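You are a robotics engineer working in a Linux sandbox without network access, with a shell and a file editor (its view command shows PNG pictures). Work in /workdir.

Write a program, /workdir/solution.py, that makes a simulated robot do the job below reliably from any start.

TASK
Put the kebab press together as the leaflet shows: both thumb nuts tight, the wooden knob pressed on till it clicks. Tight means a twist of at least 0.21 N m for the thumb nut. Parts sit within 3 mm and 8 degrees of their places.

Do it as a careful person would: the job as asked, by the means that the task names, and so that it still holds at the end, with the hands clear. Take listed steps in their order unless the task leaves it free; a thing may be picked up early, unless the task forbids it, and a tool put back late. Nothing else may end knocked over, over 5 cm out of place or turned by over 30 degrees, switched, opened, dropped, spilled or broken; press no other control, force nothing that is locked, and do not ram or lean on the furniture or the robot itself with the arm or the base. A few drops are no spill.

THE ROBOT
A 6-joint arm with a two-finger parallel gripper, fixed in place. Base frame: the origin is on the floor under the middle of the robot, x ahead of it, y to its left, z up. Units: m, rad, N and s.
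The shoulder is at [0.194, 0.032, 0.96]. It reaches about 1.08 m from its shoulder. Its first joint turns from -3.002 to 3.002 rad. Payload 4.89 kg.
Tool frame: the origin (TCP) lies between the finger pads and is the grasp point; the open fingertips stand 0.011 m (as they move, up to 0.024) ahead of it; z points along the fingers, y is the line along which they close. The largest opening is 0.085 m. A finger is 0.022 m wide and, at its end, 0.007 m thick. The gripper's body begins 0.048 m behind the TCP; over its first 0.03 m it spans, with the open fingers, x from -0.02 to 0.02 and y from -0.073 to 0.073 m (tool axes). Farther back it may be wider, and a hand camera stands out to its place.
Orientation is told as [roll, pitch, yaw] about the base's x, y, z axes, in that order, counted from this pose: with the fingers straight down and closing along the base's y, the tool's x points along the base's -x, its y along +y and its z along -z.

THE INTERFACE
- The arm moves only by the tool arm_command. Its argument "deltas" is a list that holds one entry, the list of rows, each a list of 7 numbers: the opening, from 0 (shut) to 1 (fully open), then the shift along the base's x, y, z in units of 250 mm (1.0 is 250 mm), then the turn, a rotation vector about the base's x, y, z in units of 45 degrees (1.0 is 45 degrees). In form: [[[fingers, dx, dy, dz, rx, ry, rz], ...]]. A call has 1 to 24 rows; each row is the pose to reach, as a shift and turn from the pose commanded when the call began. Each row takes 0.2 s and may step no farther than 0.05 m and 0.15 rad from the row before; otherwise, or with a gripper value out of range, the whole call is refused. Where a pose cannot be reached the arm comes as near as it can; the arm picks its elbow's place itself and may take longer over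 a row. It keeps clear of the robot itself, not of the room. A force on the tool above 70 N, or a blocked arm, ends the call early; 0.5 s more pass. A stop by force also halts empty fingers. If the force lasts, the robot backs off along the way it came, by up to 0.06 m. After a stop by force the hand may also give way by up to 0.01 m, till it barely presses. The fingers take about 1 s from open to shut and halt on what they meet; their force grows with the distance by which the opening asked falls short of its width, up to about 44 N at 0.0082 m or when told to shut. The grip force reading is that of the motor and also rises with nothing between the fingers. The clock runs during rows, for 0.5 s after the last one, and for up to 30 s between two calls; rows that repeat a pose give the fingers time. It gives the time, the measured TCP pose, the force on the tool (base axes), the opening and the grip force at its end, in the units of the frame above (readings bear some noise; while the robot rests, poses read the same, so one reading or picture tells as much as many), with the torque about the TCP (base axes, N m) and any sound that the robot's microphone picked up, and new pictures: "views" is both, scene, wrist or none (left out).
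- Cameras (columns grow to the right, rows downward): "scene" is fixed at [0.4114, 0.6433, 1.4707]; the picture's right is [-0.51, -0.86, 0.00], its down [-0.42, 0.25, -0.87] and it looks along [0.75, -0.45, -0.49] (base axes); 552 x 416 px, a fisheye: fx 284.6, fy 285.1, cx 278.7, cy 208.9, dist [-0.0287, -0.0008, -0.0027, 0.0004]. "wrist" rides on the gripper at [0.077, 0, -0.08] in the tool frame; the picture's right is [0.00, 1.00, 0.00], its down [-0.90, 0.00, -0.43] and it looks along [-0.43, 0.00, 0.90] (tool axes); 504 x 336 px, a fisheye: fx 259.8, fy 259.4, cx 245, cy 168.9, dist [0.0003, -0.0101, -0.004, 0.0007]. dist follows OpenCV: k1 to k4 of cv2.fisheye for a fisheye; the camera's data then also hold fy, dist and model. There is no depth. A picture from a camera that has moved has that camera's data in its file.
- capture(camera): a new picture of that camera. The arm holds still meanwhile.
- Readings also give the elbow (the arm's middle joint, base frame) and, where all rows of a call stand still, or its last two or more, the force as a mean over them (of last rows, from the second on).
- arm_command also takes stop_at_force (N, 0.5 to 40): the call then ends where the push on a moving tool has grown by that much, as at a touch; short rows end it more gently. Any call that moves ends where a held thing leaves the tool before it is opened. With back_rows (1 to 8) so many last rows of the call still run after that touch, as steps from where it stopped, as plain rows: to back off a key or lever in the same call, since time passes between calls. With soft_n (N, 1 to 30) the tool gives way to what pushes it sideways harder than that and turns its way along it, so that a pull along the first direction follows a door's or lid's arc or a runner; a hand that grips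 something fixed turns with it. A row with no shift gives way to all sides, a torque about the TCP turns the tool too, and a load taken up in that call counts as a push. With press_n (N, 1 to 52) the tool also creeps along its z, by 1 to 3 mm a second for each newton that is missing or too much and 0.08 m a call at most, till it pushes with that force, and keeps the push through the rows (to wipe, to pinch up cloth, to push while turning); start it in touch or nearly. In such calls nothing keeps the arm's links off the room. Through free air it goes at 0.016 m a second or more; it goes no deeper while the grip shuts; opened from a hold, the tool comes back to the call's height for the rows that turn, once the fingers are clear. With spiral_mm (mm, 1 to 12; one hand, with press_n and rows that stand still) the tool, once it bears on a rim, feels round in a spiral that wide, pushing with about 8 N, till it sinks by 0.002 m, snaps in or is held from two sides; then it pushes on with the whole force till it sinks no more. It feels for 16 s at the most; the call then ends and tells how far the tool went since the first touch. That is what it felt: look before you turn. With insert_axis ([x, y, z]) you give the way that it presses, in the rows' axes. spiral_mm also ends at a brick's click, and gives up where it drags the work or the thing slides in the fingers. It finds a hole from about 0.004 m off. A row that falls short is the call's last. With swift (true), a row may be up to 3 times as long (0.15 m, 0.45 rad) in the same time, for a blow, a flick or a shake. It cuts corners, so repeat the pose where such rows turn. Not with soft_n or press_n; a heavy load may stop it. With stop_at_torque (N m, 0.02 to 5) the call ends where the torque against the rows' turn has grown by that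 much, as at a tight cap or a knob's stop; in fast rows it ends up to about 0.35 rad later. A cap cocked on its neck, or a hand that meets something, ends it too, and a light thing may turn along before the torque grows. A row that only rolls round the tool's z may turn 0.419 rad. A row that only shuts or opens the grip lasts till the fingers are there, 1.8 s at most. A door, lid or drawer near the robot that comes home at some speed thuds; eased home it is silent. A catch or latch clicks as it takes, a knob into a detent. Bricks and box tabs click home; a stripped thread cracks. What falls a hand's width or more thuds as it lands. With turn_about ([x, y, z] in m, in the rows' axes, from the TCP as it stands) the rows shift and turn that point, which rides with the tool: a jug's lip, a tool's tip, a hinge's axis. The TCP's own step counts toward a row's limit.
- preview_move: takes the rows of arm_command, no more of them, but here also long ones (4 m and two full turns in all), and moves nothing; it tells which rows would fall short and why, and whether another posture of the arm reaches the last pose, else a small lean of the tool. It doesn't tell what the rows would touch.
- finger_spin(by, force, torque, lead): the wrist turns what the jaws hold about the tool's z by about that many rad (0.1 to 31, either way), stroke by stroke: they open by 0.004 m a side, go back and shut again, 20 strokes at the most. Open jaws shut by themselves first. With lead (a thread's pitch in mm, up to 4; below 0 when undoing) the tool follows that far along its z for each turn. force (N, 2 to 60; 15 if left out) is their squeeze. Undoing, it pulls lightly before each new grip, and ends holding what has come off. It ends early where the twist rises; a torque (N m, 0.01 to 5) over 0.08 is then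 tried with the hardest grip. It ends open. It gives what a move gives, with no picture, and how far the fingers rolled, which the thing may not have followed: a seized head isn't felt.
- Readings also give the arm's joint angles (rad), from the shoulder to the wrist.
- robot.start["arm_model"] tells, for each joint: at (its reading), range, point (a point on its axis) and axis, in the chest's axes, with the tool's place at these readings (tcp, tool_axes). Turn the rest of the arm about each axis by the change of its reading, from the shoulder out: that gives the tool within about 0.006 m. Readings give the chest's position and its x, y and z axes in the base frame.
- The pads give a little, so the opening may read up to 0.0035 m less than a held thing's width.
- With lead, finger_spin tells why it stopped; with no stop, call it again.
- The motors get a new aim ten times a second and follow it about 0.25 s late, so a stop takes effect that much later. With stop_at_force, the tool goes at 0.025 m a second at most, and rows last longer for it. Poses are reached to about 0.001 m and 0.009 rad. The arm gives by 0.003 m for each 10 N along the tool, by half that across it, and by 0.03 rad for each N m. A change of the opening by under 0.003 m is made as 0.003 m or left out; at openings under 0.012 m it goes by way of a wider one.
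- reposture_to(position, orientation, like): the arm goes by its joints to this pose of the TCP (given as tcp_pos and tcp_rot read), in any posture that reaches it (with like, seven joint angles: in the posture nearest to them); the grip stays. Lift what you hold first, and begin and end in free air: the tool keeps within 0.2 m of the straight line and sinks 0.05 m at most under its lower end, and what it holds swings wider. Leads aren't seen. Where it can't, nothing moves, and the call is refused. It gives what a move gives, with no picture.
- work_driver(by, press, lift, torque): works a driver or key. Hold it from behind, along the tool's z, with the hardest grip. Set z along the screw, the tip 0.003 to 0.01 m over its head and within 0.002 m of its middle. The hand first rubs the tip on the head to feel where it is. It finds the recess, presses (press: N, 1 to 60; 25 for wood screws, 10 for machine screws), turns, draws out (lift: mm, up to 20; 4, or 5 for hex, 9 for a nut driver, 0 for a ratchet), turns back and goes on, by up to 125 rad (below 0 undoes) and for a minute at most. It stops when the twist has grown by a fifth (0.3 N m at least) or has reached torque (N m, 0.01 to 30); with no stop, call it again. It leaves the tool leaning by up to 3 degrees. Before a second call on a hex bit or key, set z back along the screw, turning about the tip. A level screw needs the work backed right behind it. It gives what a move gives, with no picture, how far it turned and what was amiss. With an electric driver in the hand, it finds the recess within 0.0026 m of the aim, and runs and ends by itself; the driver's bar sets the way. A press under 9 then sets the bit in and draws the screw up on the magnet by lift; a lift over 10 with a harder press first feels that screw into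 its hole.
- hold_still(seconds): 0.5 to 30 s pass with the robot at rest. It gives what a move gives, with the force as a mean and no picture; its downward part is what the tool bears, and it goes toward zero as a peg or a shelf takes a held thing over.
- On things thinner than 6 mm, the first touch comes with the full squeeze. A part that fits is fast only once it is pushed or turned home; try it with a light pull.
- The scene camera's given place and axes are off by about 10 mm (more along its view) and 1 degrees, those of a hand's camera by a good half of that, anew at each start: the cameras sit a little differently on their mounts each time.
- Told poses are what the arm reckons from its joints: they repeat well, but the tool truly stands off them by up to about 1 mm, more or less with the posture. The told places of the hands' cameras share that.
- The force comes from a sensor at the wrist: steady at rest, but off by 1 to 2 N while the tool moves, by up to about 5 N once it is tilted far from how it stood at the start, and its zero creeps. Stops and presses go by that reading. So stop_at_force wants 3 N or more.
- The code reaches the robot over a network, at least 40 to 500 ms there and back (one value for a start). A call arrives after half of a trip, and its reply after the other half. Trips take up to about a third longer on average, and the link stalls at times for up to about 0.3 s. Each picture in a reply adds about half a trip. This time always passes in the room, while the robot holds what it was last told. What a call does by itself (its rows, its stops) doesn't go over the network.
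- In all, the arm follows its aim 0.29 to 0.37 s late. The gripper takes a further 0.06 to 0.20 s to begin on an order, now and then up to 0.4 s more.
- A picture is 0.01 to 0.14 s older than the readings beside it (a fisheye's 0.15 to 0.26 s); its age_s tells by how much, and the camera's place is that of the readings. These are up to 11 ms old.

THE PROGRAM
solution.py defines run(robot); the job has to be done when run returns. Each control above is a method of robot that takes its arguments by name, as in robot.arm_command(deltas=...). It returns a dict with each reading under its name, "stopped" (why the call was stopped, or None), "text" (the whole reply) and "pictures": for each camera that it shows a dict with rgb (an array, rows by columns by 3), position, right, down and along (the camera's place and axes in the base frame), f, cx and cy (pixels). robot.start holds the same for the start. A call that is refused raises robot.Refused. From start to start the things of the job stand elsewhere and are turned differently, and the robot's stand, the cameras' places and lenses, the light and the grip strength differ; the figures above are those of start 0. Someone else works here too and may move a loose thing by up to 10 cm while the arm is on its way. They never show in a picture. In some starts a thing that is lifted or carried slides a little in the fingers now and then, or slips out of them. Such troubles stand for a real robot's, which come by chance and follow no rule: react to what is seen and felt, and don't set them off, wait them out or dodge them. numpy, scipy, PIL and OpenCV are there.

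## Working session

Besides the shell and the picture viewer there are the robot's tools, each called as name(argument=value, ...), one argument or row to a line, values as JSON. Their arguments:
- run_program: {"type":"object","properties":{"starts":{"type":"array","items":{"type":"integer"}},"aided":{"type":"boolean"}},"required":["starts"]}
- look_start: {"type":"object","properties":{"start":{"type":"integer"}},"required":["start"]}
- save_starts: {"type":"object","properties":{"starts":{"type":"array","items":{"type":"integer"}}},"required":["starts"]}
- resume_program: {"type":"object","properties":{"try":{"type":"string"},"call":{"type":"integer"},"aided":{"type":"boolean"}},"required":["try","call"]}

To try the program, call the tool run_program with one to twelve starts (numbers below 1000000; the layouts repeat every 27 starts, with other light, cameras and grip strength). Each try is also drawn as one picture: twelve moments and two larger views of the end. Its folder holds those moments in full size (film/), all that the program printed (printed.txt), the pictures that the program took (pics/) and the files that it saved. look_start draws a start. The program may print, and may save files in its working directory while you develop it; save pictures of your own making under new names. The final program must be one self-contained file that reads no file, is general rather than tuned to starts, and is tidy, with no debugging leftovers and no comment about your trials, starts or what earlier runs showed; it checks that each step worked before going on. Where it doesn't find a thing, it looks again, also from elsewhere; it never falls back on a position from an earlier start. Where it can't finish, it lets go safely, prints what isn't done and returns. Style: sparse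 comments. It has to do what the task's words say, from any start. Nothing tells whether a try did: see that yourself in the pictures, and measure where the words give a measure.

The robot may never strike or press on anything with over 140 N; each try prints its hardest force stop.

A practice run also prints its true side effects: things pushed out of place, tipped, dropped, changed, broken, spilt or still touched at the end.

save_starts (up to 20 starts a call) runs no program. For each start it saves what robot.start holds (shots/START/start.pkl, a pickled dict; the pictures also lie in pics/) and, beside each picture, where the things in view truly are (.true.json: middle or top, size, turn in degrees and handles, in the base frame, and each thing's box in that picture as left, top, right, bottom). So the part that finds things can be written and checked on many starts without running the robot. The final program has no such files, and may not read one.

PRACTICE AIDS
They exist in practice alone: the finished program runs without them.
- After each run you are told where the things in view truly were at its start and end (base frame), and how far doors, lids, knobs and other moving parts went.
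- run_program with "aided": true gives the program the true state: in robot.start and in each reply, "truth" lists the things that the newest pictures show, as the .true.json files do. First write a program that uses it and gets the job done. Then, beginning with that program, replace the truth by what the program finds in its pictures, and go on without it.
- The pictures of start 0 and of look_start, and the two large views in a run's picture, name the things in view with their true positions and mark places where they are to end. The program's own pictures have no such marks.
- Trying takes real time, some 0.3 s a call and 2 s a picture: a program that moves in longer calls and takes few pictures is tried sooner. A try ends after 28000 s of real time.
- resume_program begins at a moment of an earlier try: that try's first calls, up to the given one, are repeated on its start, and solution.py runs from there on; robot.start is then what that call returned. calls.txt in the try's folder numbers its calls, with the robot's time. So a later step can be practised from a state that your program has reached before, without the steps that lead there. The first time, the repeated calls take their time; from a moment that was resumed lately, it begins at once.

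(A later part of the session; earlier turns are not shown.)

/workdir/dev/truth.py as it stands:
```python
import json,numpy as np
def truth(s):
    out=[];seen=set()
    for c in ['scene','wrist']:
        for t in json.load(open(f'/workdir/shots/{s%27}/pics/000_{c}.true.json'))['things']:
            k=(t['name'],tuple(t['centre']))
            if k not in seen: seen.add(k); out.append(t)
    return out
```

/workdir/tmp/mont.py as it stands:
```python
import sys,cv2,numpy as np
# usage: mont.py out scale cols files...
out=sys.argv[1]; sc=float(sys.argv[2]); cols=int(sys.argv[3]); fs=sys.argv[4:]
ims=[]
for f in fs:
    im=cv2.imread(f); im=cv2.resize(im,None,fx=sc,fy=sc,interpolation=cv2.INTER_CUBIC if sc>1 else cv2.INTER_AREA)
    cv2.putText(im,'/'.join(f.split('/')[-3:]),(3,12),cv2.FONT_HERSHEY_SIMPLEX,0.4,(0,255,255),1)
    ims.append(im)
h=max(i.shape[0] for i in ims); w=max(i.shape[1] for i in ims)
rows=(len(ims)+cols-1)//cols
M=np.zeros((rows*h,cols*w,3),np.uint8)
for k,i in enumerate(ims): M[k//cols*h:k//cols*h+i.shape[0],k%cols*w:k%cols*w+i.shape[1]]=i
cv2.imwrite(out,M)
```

View /workdir/tmp/m.png

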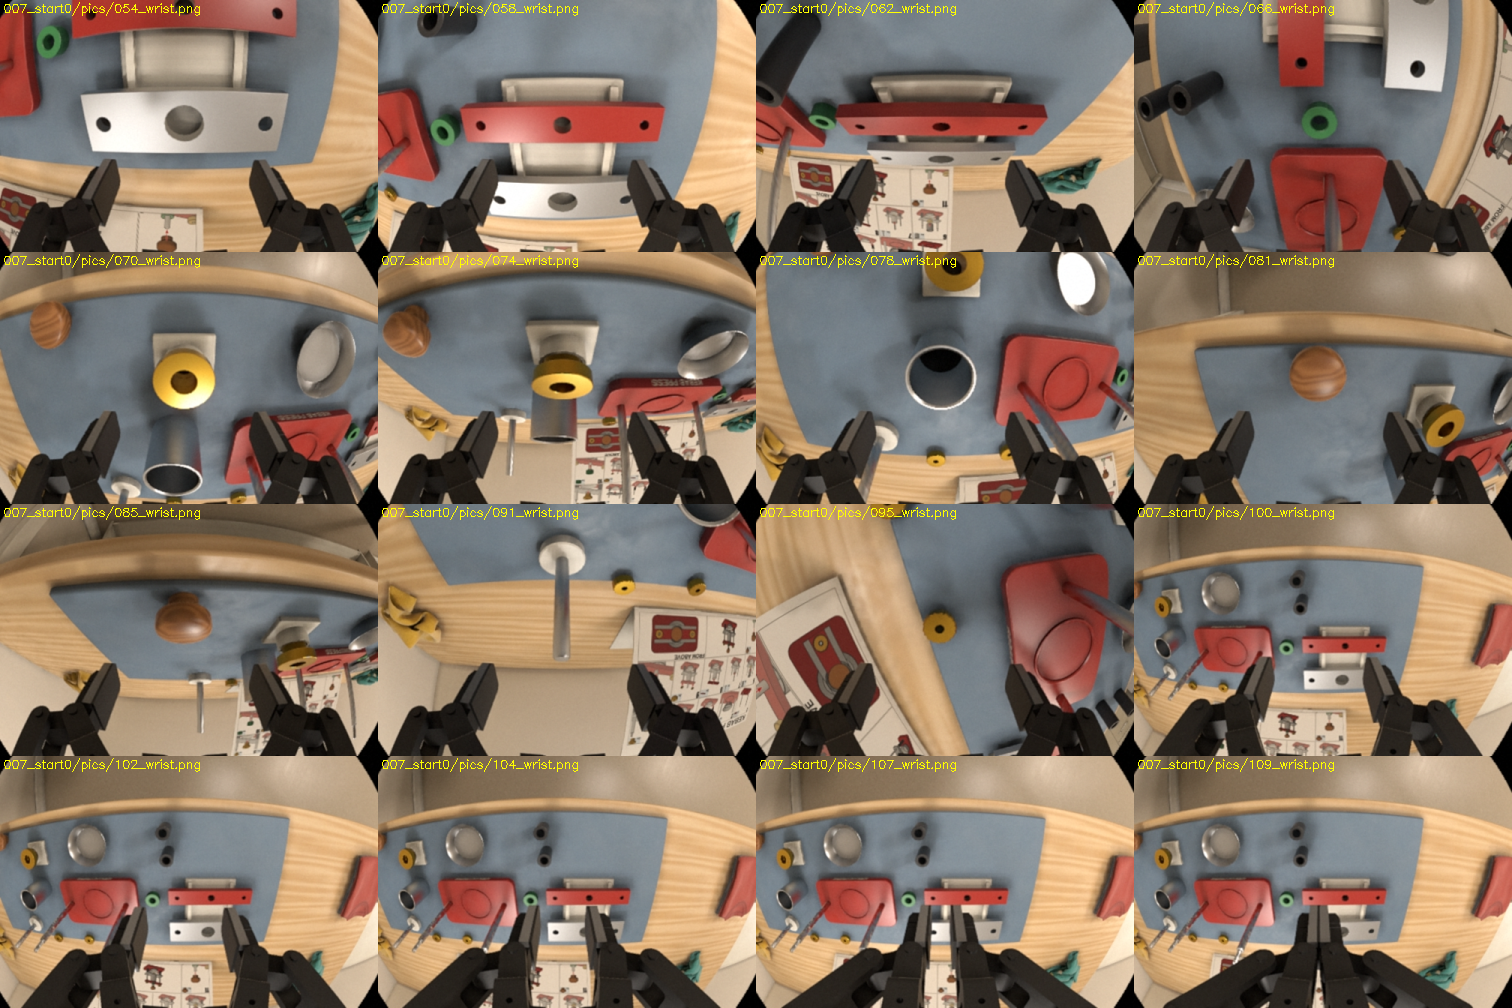

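View /workdir/tmp/m2.png

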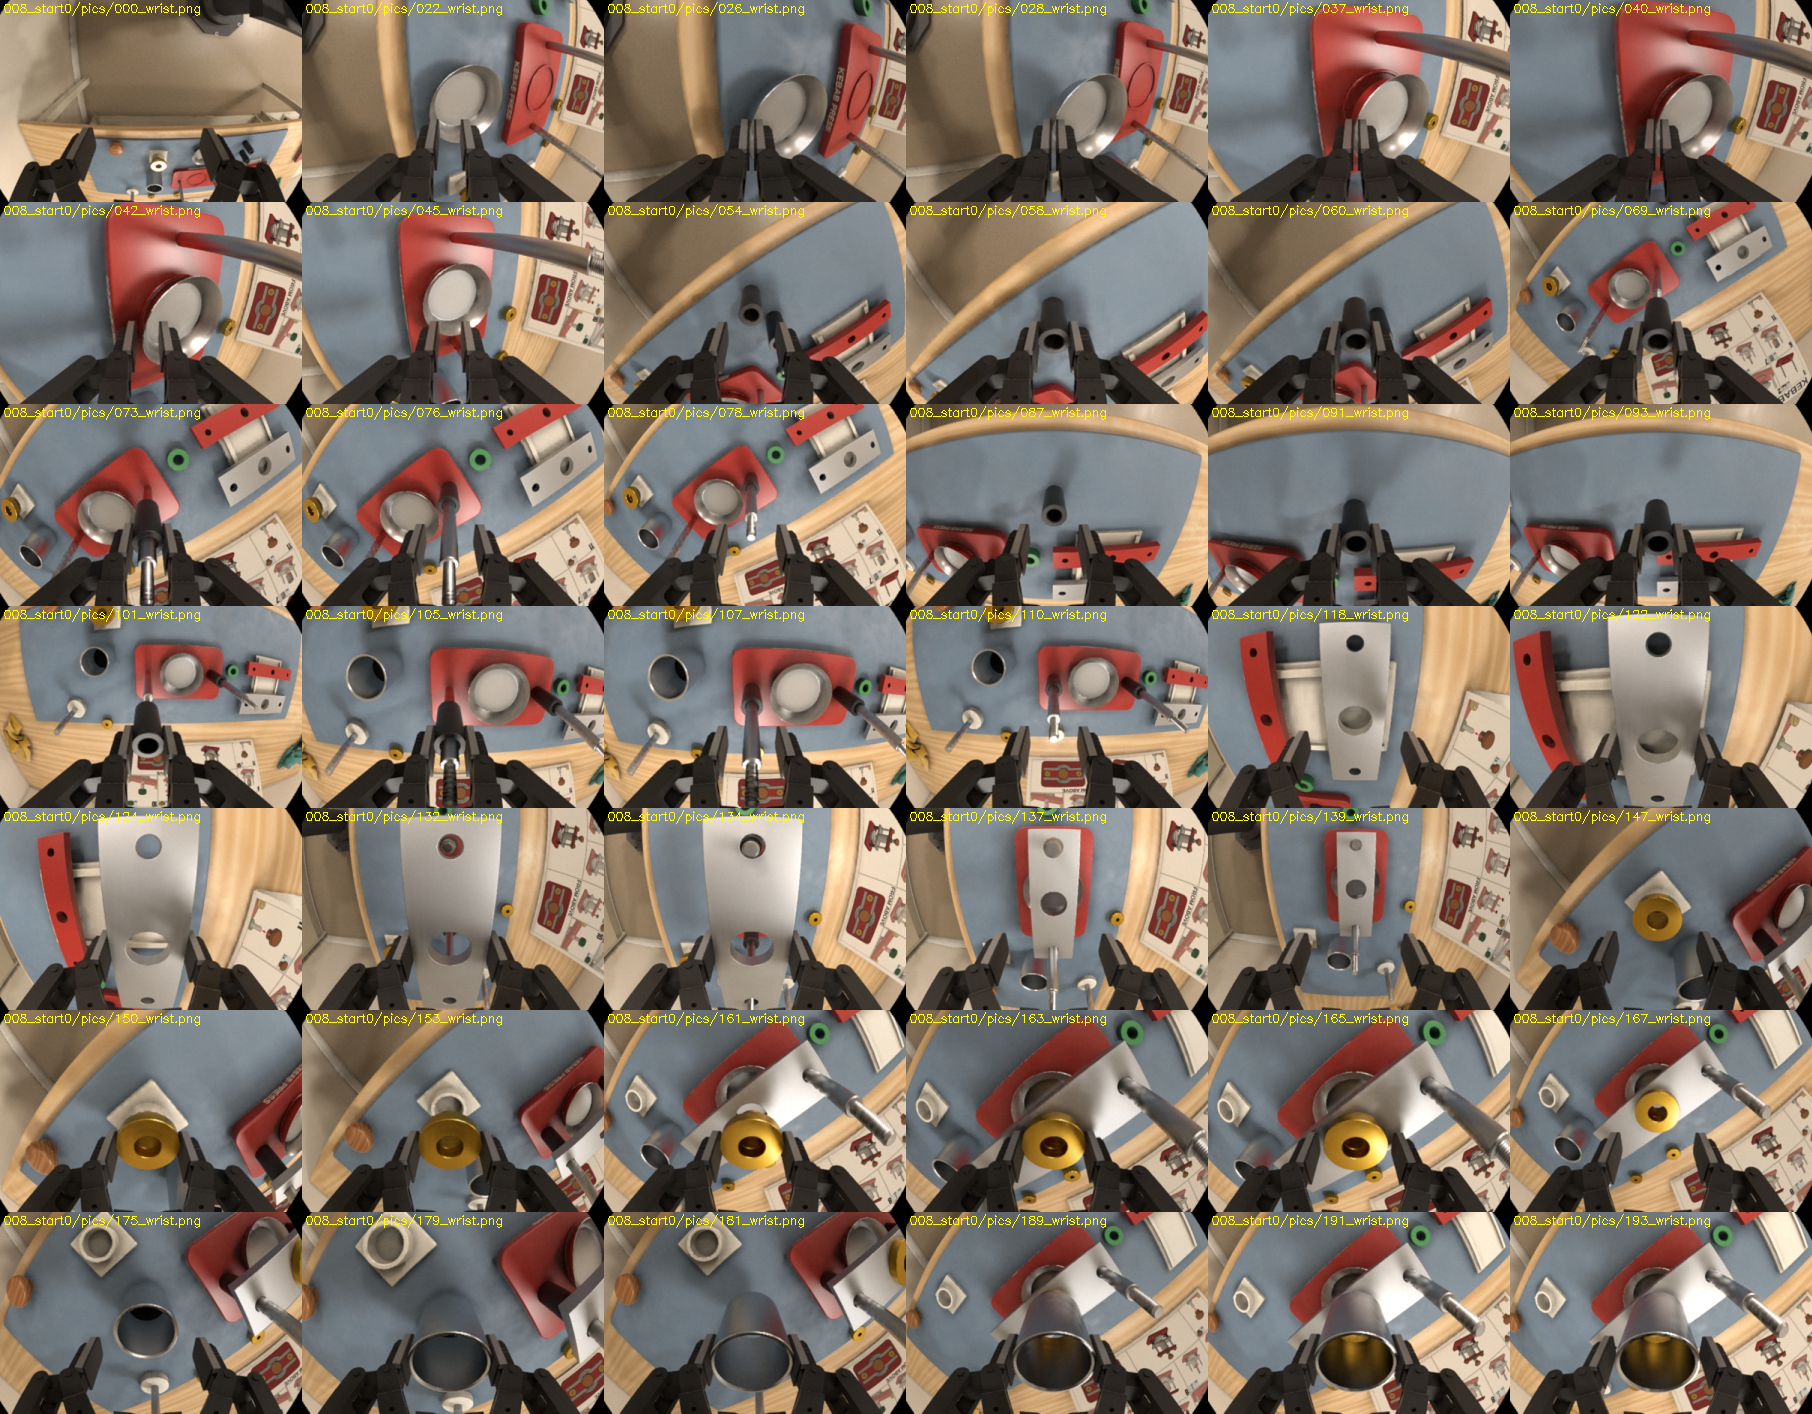

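```bash
cd /workdir && python3 tmp/mont.py tmp/m2.png 0.6 6 $(ls runs/009_start0/pics/*wrist.png runs/010_start0/pics/*wrist.png | head -48); ls runs/009_start0; python3 - <<'E'
import sys; sys.path.insert(0,'dev')
from truth import truth
import numpy as np
for s in range(27):
    T=truth(s)
    print(s,' '.join('%s(%.2f,%.2f)'%(t['name'].split()[-1][:4],*t['centre'][:2]) for t in T))
E
```

```text
calls.txt
film
film.png
pics
printed.txt
solution.py
0 stan(0.75,-0.30) dish(0.61,-0.30) spac(0.63,-0.13) spac(0.58,-0.14) yoke(0.82,-0.04) nozz(0.62,-0.46) barr(0.72,-0.47) pist(0.84,-0.56) cros(0.73,-0.04) coll(0.74,-0.17) nut(0.88,-0.36) nut(0.89,-0.48) knob(0.57,-0.59) hold(0.62,-0.46)
1 stan(0.71,0.29) dish(0.62,0.12) spac(0.39,0.31) spac(0.54,0.20) yoke(0.58,0.52) nozz(0.73,0.08) barr(0.85,0.22) pist(0.93,0.16) cros(0.51,0.45) coll(0.63,0.40) nut(0.81,-0.02) knob(0.98,0.02) rest(0.54,0.49)
2 stan(0.73,-0.28) dish(0.53,-0.16) spac(0.63,-0.10) spac(0.73,-0.07) yoke(0.92,-0.11) nozz(0.48,-0.26) barr(0.63,-0.47) pist(0.52,-0.52) cros(0.85,-0.04) coll(0.83,0.15) nut(0.40,-0.36) nut(0.50,-0.34) knob(0.32,-0.42) hold(0.48,-0.26)
3 stan(0.70,-0.15) dish(0.53,-0.17) spac(0.55,-0.06) spac(0.89,-0.08) yoke(0.78,0.11) nozz(0.57,-0.31) barr(0.82,-0.25) pist(0.64,-0.39) cros(0.68,0.11) coll(0.59,0.03) nut(0.60,-0.49) nut(0.67,-0.32) knob(0.55,-0.57) rest(0.73,0.11)
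4 stan(0.81,-0.26) dish(0.58,-0.24) spac(0.56,-0.01) spac(0.67,0.11) yoke(0.82,0.00) nozz(0.62,-0.41) barr(0.73,-0.44) pist(0.86,-0.41) cros(0.73,0.01) coll(0.56,-0.06) nut(0.61,-0.56) nut(0.73,-0.58) knob(0.75,-0.67) rest(0.78,0.01)
5 stan(0.76,-0.13) dish(0.62,-0.12) spac(0.61,0.21) spac(0.57,-0.01) yoke(0.83,0.14) nozz(0.63,-0.28) barr(0.81,-0.30) pist(0.79,-0.43) cros(0.74,0.14) coll(0.67,0.18) nut(0.64,-0.41) knob(0.62,-0.53)
6 stan(0.71,-0.20) dish(0.55,-0.24) spac(0.58,-0.14) spac(0.51,0.14) yoke(0.78,0.06) nozz(0.58,-0.36) barr(0.83,-0.33) pist(0.62,-0.51) cros(0.68,0.06) coll(0.76,-0.06) nut(0.82,-0.42) nut(0.69,-0.51) knob(0.77,-0.56) hold(0.58,-0.36)
7 stan(0.76,-0.30) dish(0.59,-0.32) spac(0.89,-0.23) spac(0.71,-0.16) yoke(0.85,-0.05) nozz(0.62,-0.46) barr(0.72,-0.50) pist(0.88,-0.41) cros(0.75,-0.04) coll(0.60,0.00) nut(0.67,-0.57) nut(0.85,-0.54) knob(0.63,-0.69)
8 stan(0.56,0.40) dish(0.41,0.28) spac(0.26,0.38) spac(0.36,0.36) yoke(0.39,0.63) nozz(0.54,0.19) barr(0.60,0.12) pist(0.70,0.18) cros(0.32,0.56) coll(0.25,0.53) nut(0.73,0.25) nut(0.70,0.09) knob(0.78,0.12) hold(0.54,0.19) boar(0.50,0.37)
9 stan(0.87,-0.23) dish(0.70,-0.21) spac(0.65,-0.01) spac(0.68,-0.09) yoke(0.88,0.07) nozz(0.68,-0.35) barr(0.79,-0.43) pist(0.84,-0.54) cros(0.78,0.07) coll(0.59,-0.17) nut(0.66,-0.52) nut(0.73,-0.51) knob(0.70,-0.61) boar(0.78,-0.19) hold(0.68,-0.35)
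10 stan(0.75,-0.28) dish(0.53,-0.29) spac(0.62,-0.10) spac(0.60,-0.03) yoke(0.78,0.01) nozz(0.57,-0.41) barr(0.64,-0.55) pist(0.78,-0.53) cros(0.68,0.01) coll(0.86,0.07) nut(0.73,-0.46) nut(0.83,-0.44) knob(0.79,-0.62) hold(0.57,-0.41)
11 stan(0.70,-0.25) dish(0.56,-0.25) spac(0.60,-0.11) spac(0.78,-0.11) yoke(0.78,0.01) nozz(0.57,-0.41) barr(0.84,-0.32) pist(0.60,-0.56) cros(0.68,0.01) coll(0.61,0.09) nut(0.81,-0.57) nut(0.67,-0.41) knob(0.74,-0.63) hold(0.57,-0.41) boar(0.68,-0.25)
12 stan(0.71,-0.22) dish(0.48,-0.22) spac(0.57,-0.03) spac(0.56,-0.12) yoke(0.72,0.06) nozz(0.53,-0.36) barr(0.51,-0.55) pist(0.72,-0.53) cros(0.63,0.06) coll(0.47,-0.02) nut(0.60,-0.45) nut(0.62,-0.52) knob(0.57,-0.70) hold(0.53,-0.36)
13 stan(0.80,-0.15) dish(0.66,-0.15) spac(0.61,0.18) spac(0.72,0.22) yoke(0.87,0.12) nozz(0.68,-0.31) barr(0.88,-0.29) pist(0.92,-0.41) cros(0.78,0.11) coll(0.63,-0.05) nut(0.81,-0.38) nut(0.91,-0.48) knob(0.76,-0.54)
14 stan(0.35,-0.57) dish(0.18,-0.48) spac(0.48,-0.20) spac(0.48,-0.56) yoke(0.58,-0.43) nozz(0.15,-0.59) barr(0.34,-0.78) pist(0.27,-0.73) cros(0.52,-0.36) coll(0.39,-0.33) nut(0.12,-0.72) nut(0.27,-0.84) knob(0.01,-0.83) boar(0.33,-0.55) hold(0.15,-0.59) rest(0.55,-0.40)
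15 stan(0.80,-0.22) dish(0.61,-0.20) spac(0.93,-0.05) spac(0.67,-0.06) yoke(0.82,0.06) nozz(0.62,-0.36) barr(0.88,-0.51) pist(0.70,-0.49) cros(0.73,0.06) coll(0.83,-0.06) nut(0.60,-0.45) nut(0.69,-0.37) knob(0.69,-0.58)
16 stan(0.79,-0.35) dish(0.62,-0.21) spac(0.90,0.00) spac(0.81,-0.12) yoke(0.99,-0.18) nozz(0.55,-0.34) barr(0.63,-0.47) pist(0.58,-0.57) cros(0.92,-0.12) coll(0.87,0.07) nut(0.49,-0.46) nut(0.54,-0.50) knob(0.47,-0.36) hold(0.55,-0.34) boar(0.73,-0.30) rest(0.96,-0.15)
17 stan(0.87,-0.27) dish(0.69,-0.14) spac(0.81,-0.09) spac(0.93,0.02) yoke(1.05,-0.12) nozz(0.61,-0.27) barr(0.77,-0.48) pist(0.60,-0.54) cros(0.98,-0.05) nut(0.59,-0.35) nut(0.66,-0.57) knob(0.41,-0.39)
18 stan(0.75,-0.14) dish(0.59,-0.13) spac(0.86,-0.08) spac(0.65,0.01) yoke(0.82,0.12) nozz(0.62,-0.30) barr(0.88,-0.20) pist(0.88,-0.29) cros(0.72,0.12) coll(0.57,0.20) nut(0.74,-0.41) nut(0.89,-0.41) knob(0.81,-0.52) hold(0.62,-0.30) boar(0.72,-0.14)
19 stan(0.81,-0.30) dish(0.65,-0.34) spac(0.63,0.01) spac(0.69,-0.05) yoke(0.88,-0.04) nozz(0.68,-0.46) barr(0.74,-0.63) pist(0.84,-0.53) cros(0.78,-0.04) coll(0.62,0.06) nut(0.76,-0.43) nut(0.73,-0.55) knob(0.62,-0.62)
20 stan(0.76,0.34) dish(0.60,0.15) spac(0.48,0.38) spac(0.56,0.32) yoke(0.57,0.53) nozz(0.72,0.09) barr(0.94,0.24) pist(0.94,0.07) cros(0.50,0.46) coll(0.35,0.37) nut(0.78,0.17) nut(0.83,0.01) knob(0.99,-0.06) hold(0.72,0.09) boar(0.68,0.27)
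21 stan(0.69,-0.27) dish(0.48,-0.27) spac(0.79,0.03) spac(0.52,-0.02) yoke(0.73,-0.01) nozz(0.54,-0.44) barr(0.78,-0.44) pist(0.74,-0.54) cros(0.63,-0.01) coll(0.47,-0.05) nut(0.62,-0.51) nut(0.63,-0.58) knob(0.48,-0.63) rest(0.68,-0.01)
22 stan(0.76,-0.21) dish(0.62,-0.20) spac(0.58,0.16) spac(0.68,0.10) yoke(0.84,0.05) nozz(0.63,-0.36) barr(0.88,-0.31) pist(0.80,-0.54) cros(0.74,0.05) coll(0.61,-0.01) nut(0.72,-0.52) nut(0.80,-0.41) knob(0.56,-0.58) rest(0.80,0.05)
23 stan(0.70,-0.15) dish(0.56,-0.15) spac(0.77,-0.01) spac(0.84,-0.01) yoke(0.78,0.11) nozz(0.57,-0.31) barr(0.84,-0.44) pist(0.83,-0.34) cros(0.68,0.11) coll(0.50,0.10) nut(0.64,-0.35) nut(0.58,-0.41) knob(0.55,-0.54) boar(0.68,-0.15) hold(0.57,-0.31) rest(0.73,0.11)
24 stan(0.75,-0.26) dish(0.61,-0.26) spac(0.67,0.02) spac(0.64,-0.10) yoke(0.83,-0.00) nozz(0.62,-0.42) barr(0.75,-0.42) pist(0.80,-0.60) cros(0.73,0.00) coll(0.55,-0.06) nut(0.79,-0.49) nut(0.86,-0.42) knob(0.58,-0.61) rest(0.78,-0.00)
25 stan(0.77,-0.29) dish(0.54,-0.35) spac(0.51,-0.17) spac(0.62,0.05) yoke(0.78,-0.04) nozz(0.57,-0.46) barr(0.69,-0.48) pist(0.79,-0.48) cros(0.68,-0.04) coll(0.61,-0.24) nut(0.57,-0.55) nut(0.60,-0.61) knob(0.70,-0.66) hold(0.57,-0.46) boar(0.68,-0.30)
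26 stan(0.81,-0.15) dish(0.65,-0.18) spac(0.99,0.06) spac(0.71,0.06) yoke(0.88,0.11) nozz(0.68,-0.31) barr(0.79,-0.34) pist(0.94,-0.20) cros(0.78,0.11) coll(0.68,0.13) nut(0.88,-0.39) nut(0.77,-0.44) knob(1.01,-0.42) boar(0.78,-0.15) hold(0.68,-0.31) rest(0.83,0.11)
```

View /workdir/tmp/m2.png

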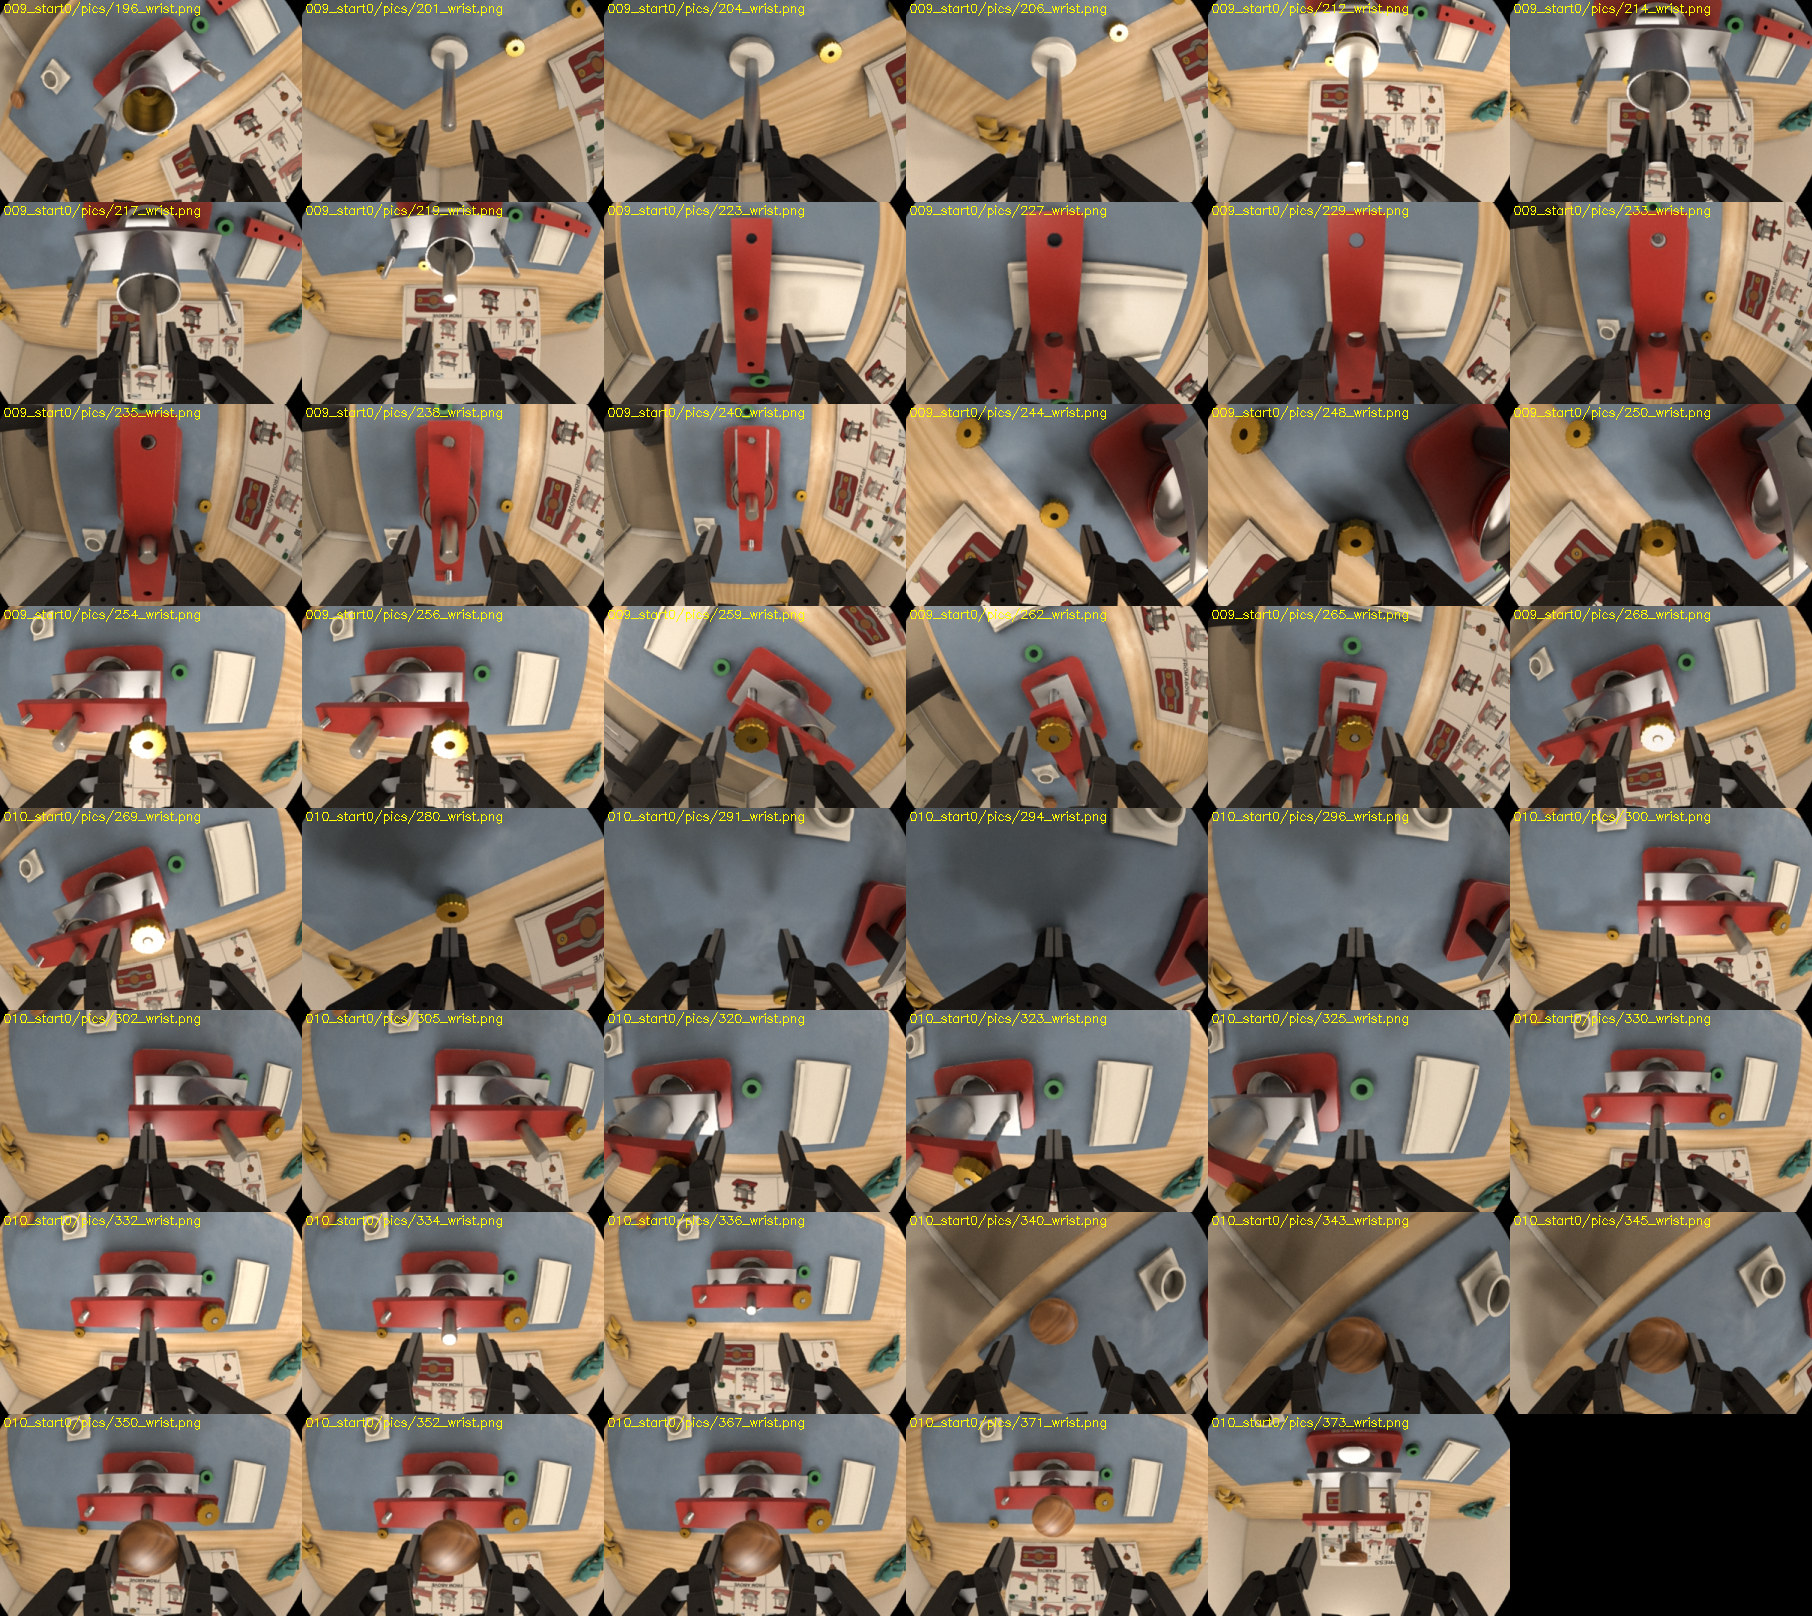

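```bash
cd /workdir && python3 - <<'E'
import pickle,numpy as np,json
np.set_printoptions(precision=3,suppress=True,linewidth=200)
for s in range(27):
    d=pickle.load(open(f'shots/{s}/start.pkl','rb'))
    print(s,np.array(d['tcp_pos']),np.array(d['tcp_rot']),np.array(d['pictures']['scene']['position']),np.array(d['joint angles']))
d=pickle.load(open(f'shots/0/start.pkl','rb'))
print({k:(v if k not in('pictures','text','arm_model') else None) for k,v in d.items()})
print({k:(v if k!='rgb' else (v.shape,v.dtype)) for k,v in d['pictures']['wrist'].items()})
print([ (j['range']) for j in d['arm_model']['joints']] if 'joints' in d['arm_model'] else d['arm_model'])
print(open('runs/007_start0/pics/004_wrist.json').read())
E
head -12 runs/009_start0/calls.txt | cut -c1-220; python3 tmp/mont.py tmp/m.png 0.5 7 $(for s in $(seq 0 26); do echo shots/$s/pics/000_scene.png; done)
```

```text
0 [ 0.316 -0.499  1.045] [-0.004  0.     0.002] [0.411 0.643 1.471] [-1.339  0.148  0.     1.663  1.815  1.571 -1.34 ]
1 [0.404 0.425 1.091] [ 0.002  0.    -0.002] [ 0.231 -0.646  1.468] [0.642 0.098 0.    1.6   1.698 1.571 0.644]
2 [ 0.256 -0.352  1.082] [0. 0. 0.] [ 0.396 -0.648  1.464] [-1.401 -0.258  0.     1.95   1.691  1.571 -1.401]
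3 [0.564 0.261 1.08 ] [ 0.    -0.001  0.   ] [ 0.062 -0.502  1.309] [0.239 0.15  0.    1.569 1.721 1.571 0.239]
4 [0.546 0.126 1.022] [0.    0.    0.002] [ 0.229 -0.49   1.471] [-0.016  0.026  0.     1.859  1.885  1.571 -0.017]
5 [0.382 0.252 1.093] [ 0.    -0.002  0.   ] [0.403 0.485 1.319] [ 0.33  -0.25   0.     1.916  1.669  1.571  0.33 ]
6 [ 0.338 -0.513  1.014] [-0.002  0.     0.   ] [0.41  0.496 1.467] [-1.306  0.222  0.     1.656  1.88   1.571 -1.306]
7 [ 0.158 -0.418  1.013] [0. 0. 0.] [0.406 0.496 1.305] [-1.658 -0.15   0.     2.046  1.895  1.571 -1.658]
8 [0.45  0.275 1.066] [0. 0. 0.] [0.396 0.644 1.465] [ 0.33  -0.063  0.     1.829  1.766  1.571  0.33 ]
9 [ 0.533 -0.09   1.057] [0.    0.    0.002] [ 0.409 -0.645  1.466] [-0.471 -0.049  0.     1.838  1.789  1.571 -0.473]
10 [ 0.375 -0.228  1.105] [0.    0.002 0.   ] [ 0.411 -0.496  1.308] [-0.977 -0.302  0.     1.92   1.616  1.573 -0.977]
11 [ 0.474 -0.343  1.01 ] [0. 0. 0.] [0.228 0.497 1.306] [-0.942  0.12   0.     1.789  1.909  1.571 -0.942]
12 [ 0.221 -0.398  1.042] [0.002 0.002 0.   ] [ 0.406 -0.643  1.466] [-1.503 -0.171  0.     1.984  1.813  1.573 -1.503]
13 [ 0.309 -0.316  1.077] [-0.002  0.002  0.002] [0.409 0.645 1.307] [-1.243 -0.262  0.     1.965  1.703  1.573 -1.244]
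14 [ 0.299 -0.448  1.038] [0. 0. 0.] [0.39  0.492 1.31 ] [-1.347  0.028  0.     1.812  1.84   1.571 -1.347]
15 [ 0.285 -0.463  1.097] [0. 0. 0.] [0.412 0.644 1.472] [-1.382  0.017  0.     1.67   1.689  1.571 -1.382]
16 [ 0.607 -0.22   1.004] [0. 0. 0.] [ 0.41  -0.639  1.316] [-0.613  0.244  0.     1.655  1.897  1.571 -0.611]
17 [ 0.315 -0.492  1.038] [0. 0. 0.] [ 0.41  -0.64   1.313] [-1.337  0.138  0.     1.691  1.831  1.571 -1.335]
18 [ 0.441 -0.265  1.042] [0. 0. 0.] [0.215 0.489 1.469] [-0.901 -0.082  0.     1.909  1.826  1.571 -0.901]
19 [0.537 0.154 1.073] [0. 0. 0.] [ 0.224 -0.64   1.307] [ 0.04  -0.007  0.     1.758  1.752  1.571  0.04 ]
20 [0.561 0.01  1.015] [ 0.    -0.002  0.   ] [ 0.231 -0.647  1.469] [-0.251  0.028  0.     1.876  1.904  1.571 -0.251]
21 [0.552 0.093 1.101] [0. 0. 0.] [ 0.056 -0.65   1.304] [-0.086 -0.016  0.     1.693  1.677  1.571 -0.086]
22 [0.517 0.217 1.02 ] [ 0.     0.    -0.002] [ 0.409 -0.639  1.314] [0.176 0.037 0.    1.852 1.888 1.573 0.176]
23 [ 0.555 -0.077  1.092] [0. 0. 0.] [0.393 0.641 1.467] [-0.426 -0.014  0.     1.714  1.702  1.571 -0.426]
24 [0.551 0.166 1.057] [ 0.     0.    -0.002] [ 0.407 -0.647  1.304] [0.065 0.042 0.    1.749 1.792 1.571 0.066]
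25 [ 0.393 -0.328  1.003] [0.    0.    0.002] [0.394 0.494 1.466] [-1.07  -0.045  0.     1.979  1.936  1.571 -1.07 ]
26 [ 0.6   -0.109  1.027] [ 0.003 -0.002  0.007] [ 0.223 -0.485  1.315] [-0.447  0.136  0.     1.724  1.862  1.567 -0.454]
{'stopped': None, 'text': None, 'clock': 0.0, 'tcp_pos': [0.3157, -0.4988, 1.0452], 'tcp_rot': [-0.004, 0.0, 0.002], 'force': [0.0, 0.0, 0.0], 'moment': [0.0, 0.0, 0.0], 'width': 0.0852, 'grasp_force': 0.1, 'joint angles': [-1.339, 0.148, 0.0, 1.663, 1.815, 1.571, -1.34], 'elbow': [0.081, -0.06, 1.3798], 'chest position': [0.0001, -0.0, 0.96], 'chest axes': [[1.0, 0.0004, 0.0], [-0.0004, 1.0, 0.0], [0.0, 0.0, 1.0]], 'pictures': None, 'arm_model': None}
{'position': array([ 0.24 , -0.498,  1.125]), 'right': array([-0.001,  1.   , -0.003]), 'down': array([0.903, 0.002, 0.43 ]), 'along': array([ 0.43 , -0.003, -0.903]), 'f': 259.8, 'cx': 245.0, 'cy': 168.9, 'fy': 259.4, 'dist': array([ 0.   , -0.01 , -0.004,  0.001]), 'model': 'fisheye', 'age_s': 0.153, 'rgb': ((336, 504, 3), dtype('uint8'))}
{'at': [-1.33902, 0.14853, 0.0, 1.66295, 1.81462, 1.57115, -1.33971], 'range': [[-2.96706, 2.96706], [-1.65806, 1.95477], [0.0, 0.0], [0.03491, 2.86234], [-1.15192, 4.76475], [-2.96706, 2.96706], [-3.05433, 3.05433]], 'point': [[0.06, 0.0, 0.0], [0.1943, 0.0317, 0.0], [0.1943, 0.0317, 0.0], [0.0813, -0.0596, 0.4203], [0.1687, -0.4301, 0.3269], [0.2923, -0.4009, 0.3269], [0.3154, -0.4986, 0.2272]], 'axis': [[0.0, 0.0, 1.0], [0.9732, 0.2298, 0.0], [0.0, 0.0, 0.0], [0.9732, 0.2298, 0.0], [-0.9732, -0.2298, 0.0], [-0.2298, 0.9732, -0.0031], [0.0003, -0.0031, -1.0]], 'slides': [False, False, False, False, False, False, False], 'tcp': [0.3154, -0.499, 0.0851], 'tool_axes': [[-1.0, -0.0008, -0.0003], [-0.0008, 1.0, -0.0031], [0.0003, -0.0031, -1.0]]}
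{"position": [0.6244, -0.302, 1.1207], "right": [-0.001, 1.0, -0.0024], "down": [0.9019, 0.0019, 0.432], "along": [0.432, -0.0017, -0.9019], "f": 259.8, "cx": 245.0, "cy": 168.9, "fy": 259.4, "dist": [0.0003, -0.0101, -0.004, 0.0007], "model": "fisheye", "age_s": 0.175}
1 3.3 s reposture_to
2 4.3 s arm_command
3 5.4 s arm_command
4 6.5 s arm_command
5 7.5 s arm_command
6 8.6 s arm_command
7 9.6 s arm_command
8 10.7 s arm_command
9 11.8 s arm_command
10 12.8 s arm_command
11 13.9 s arm_command
12 16.1 s arm_command
```

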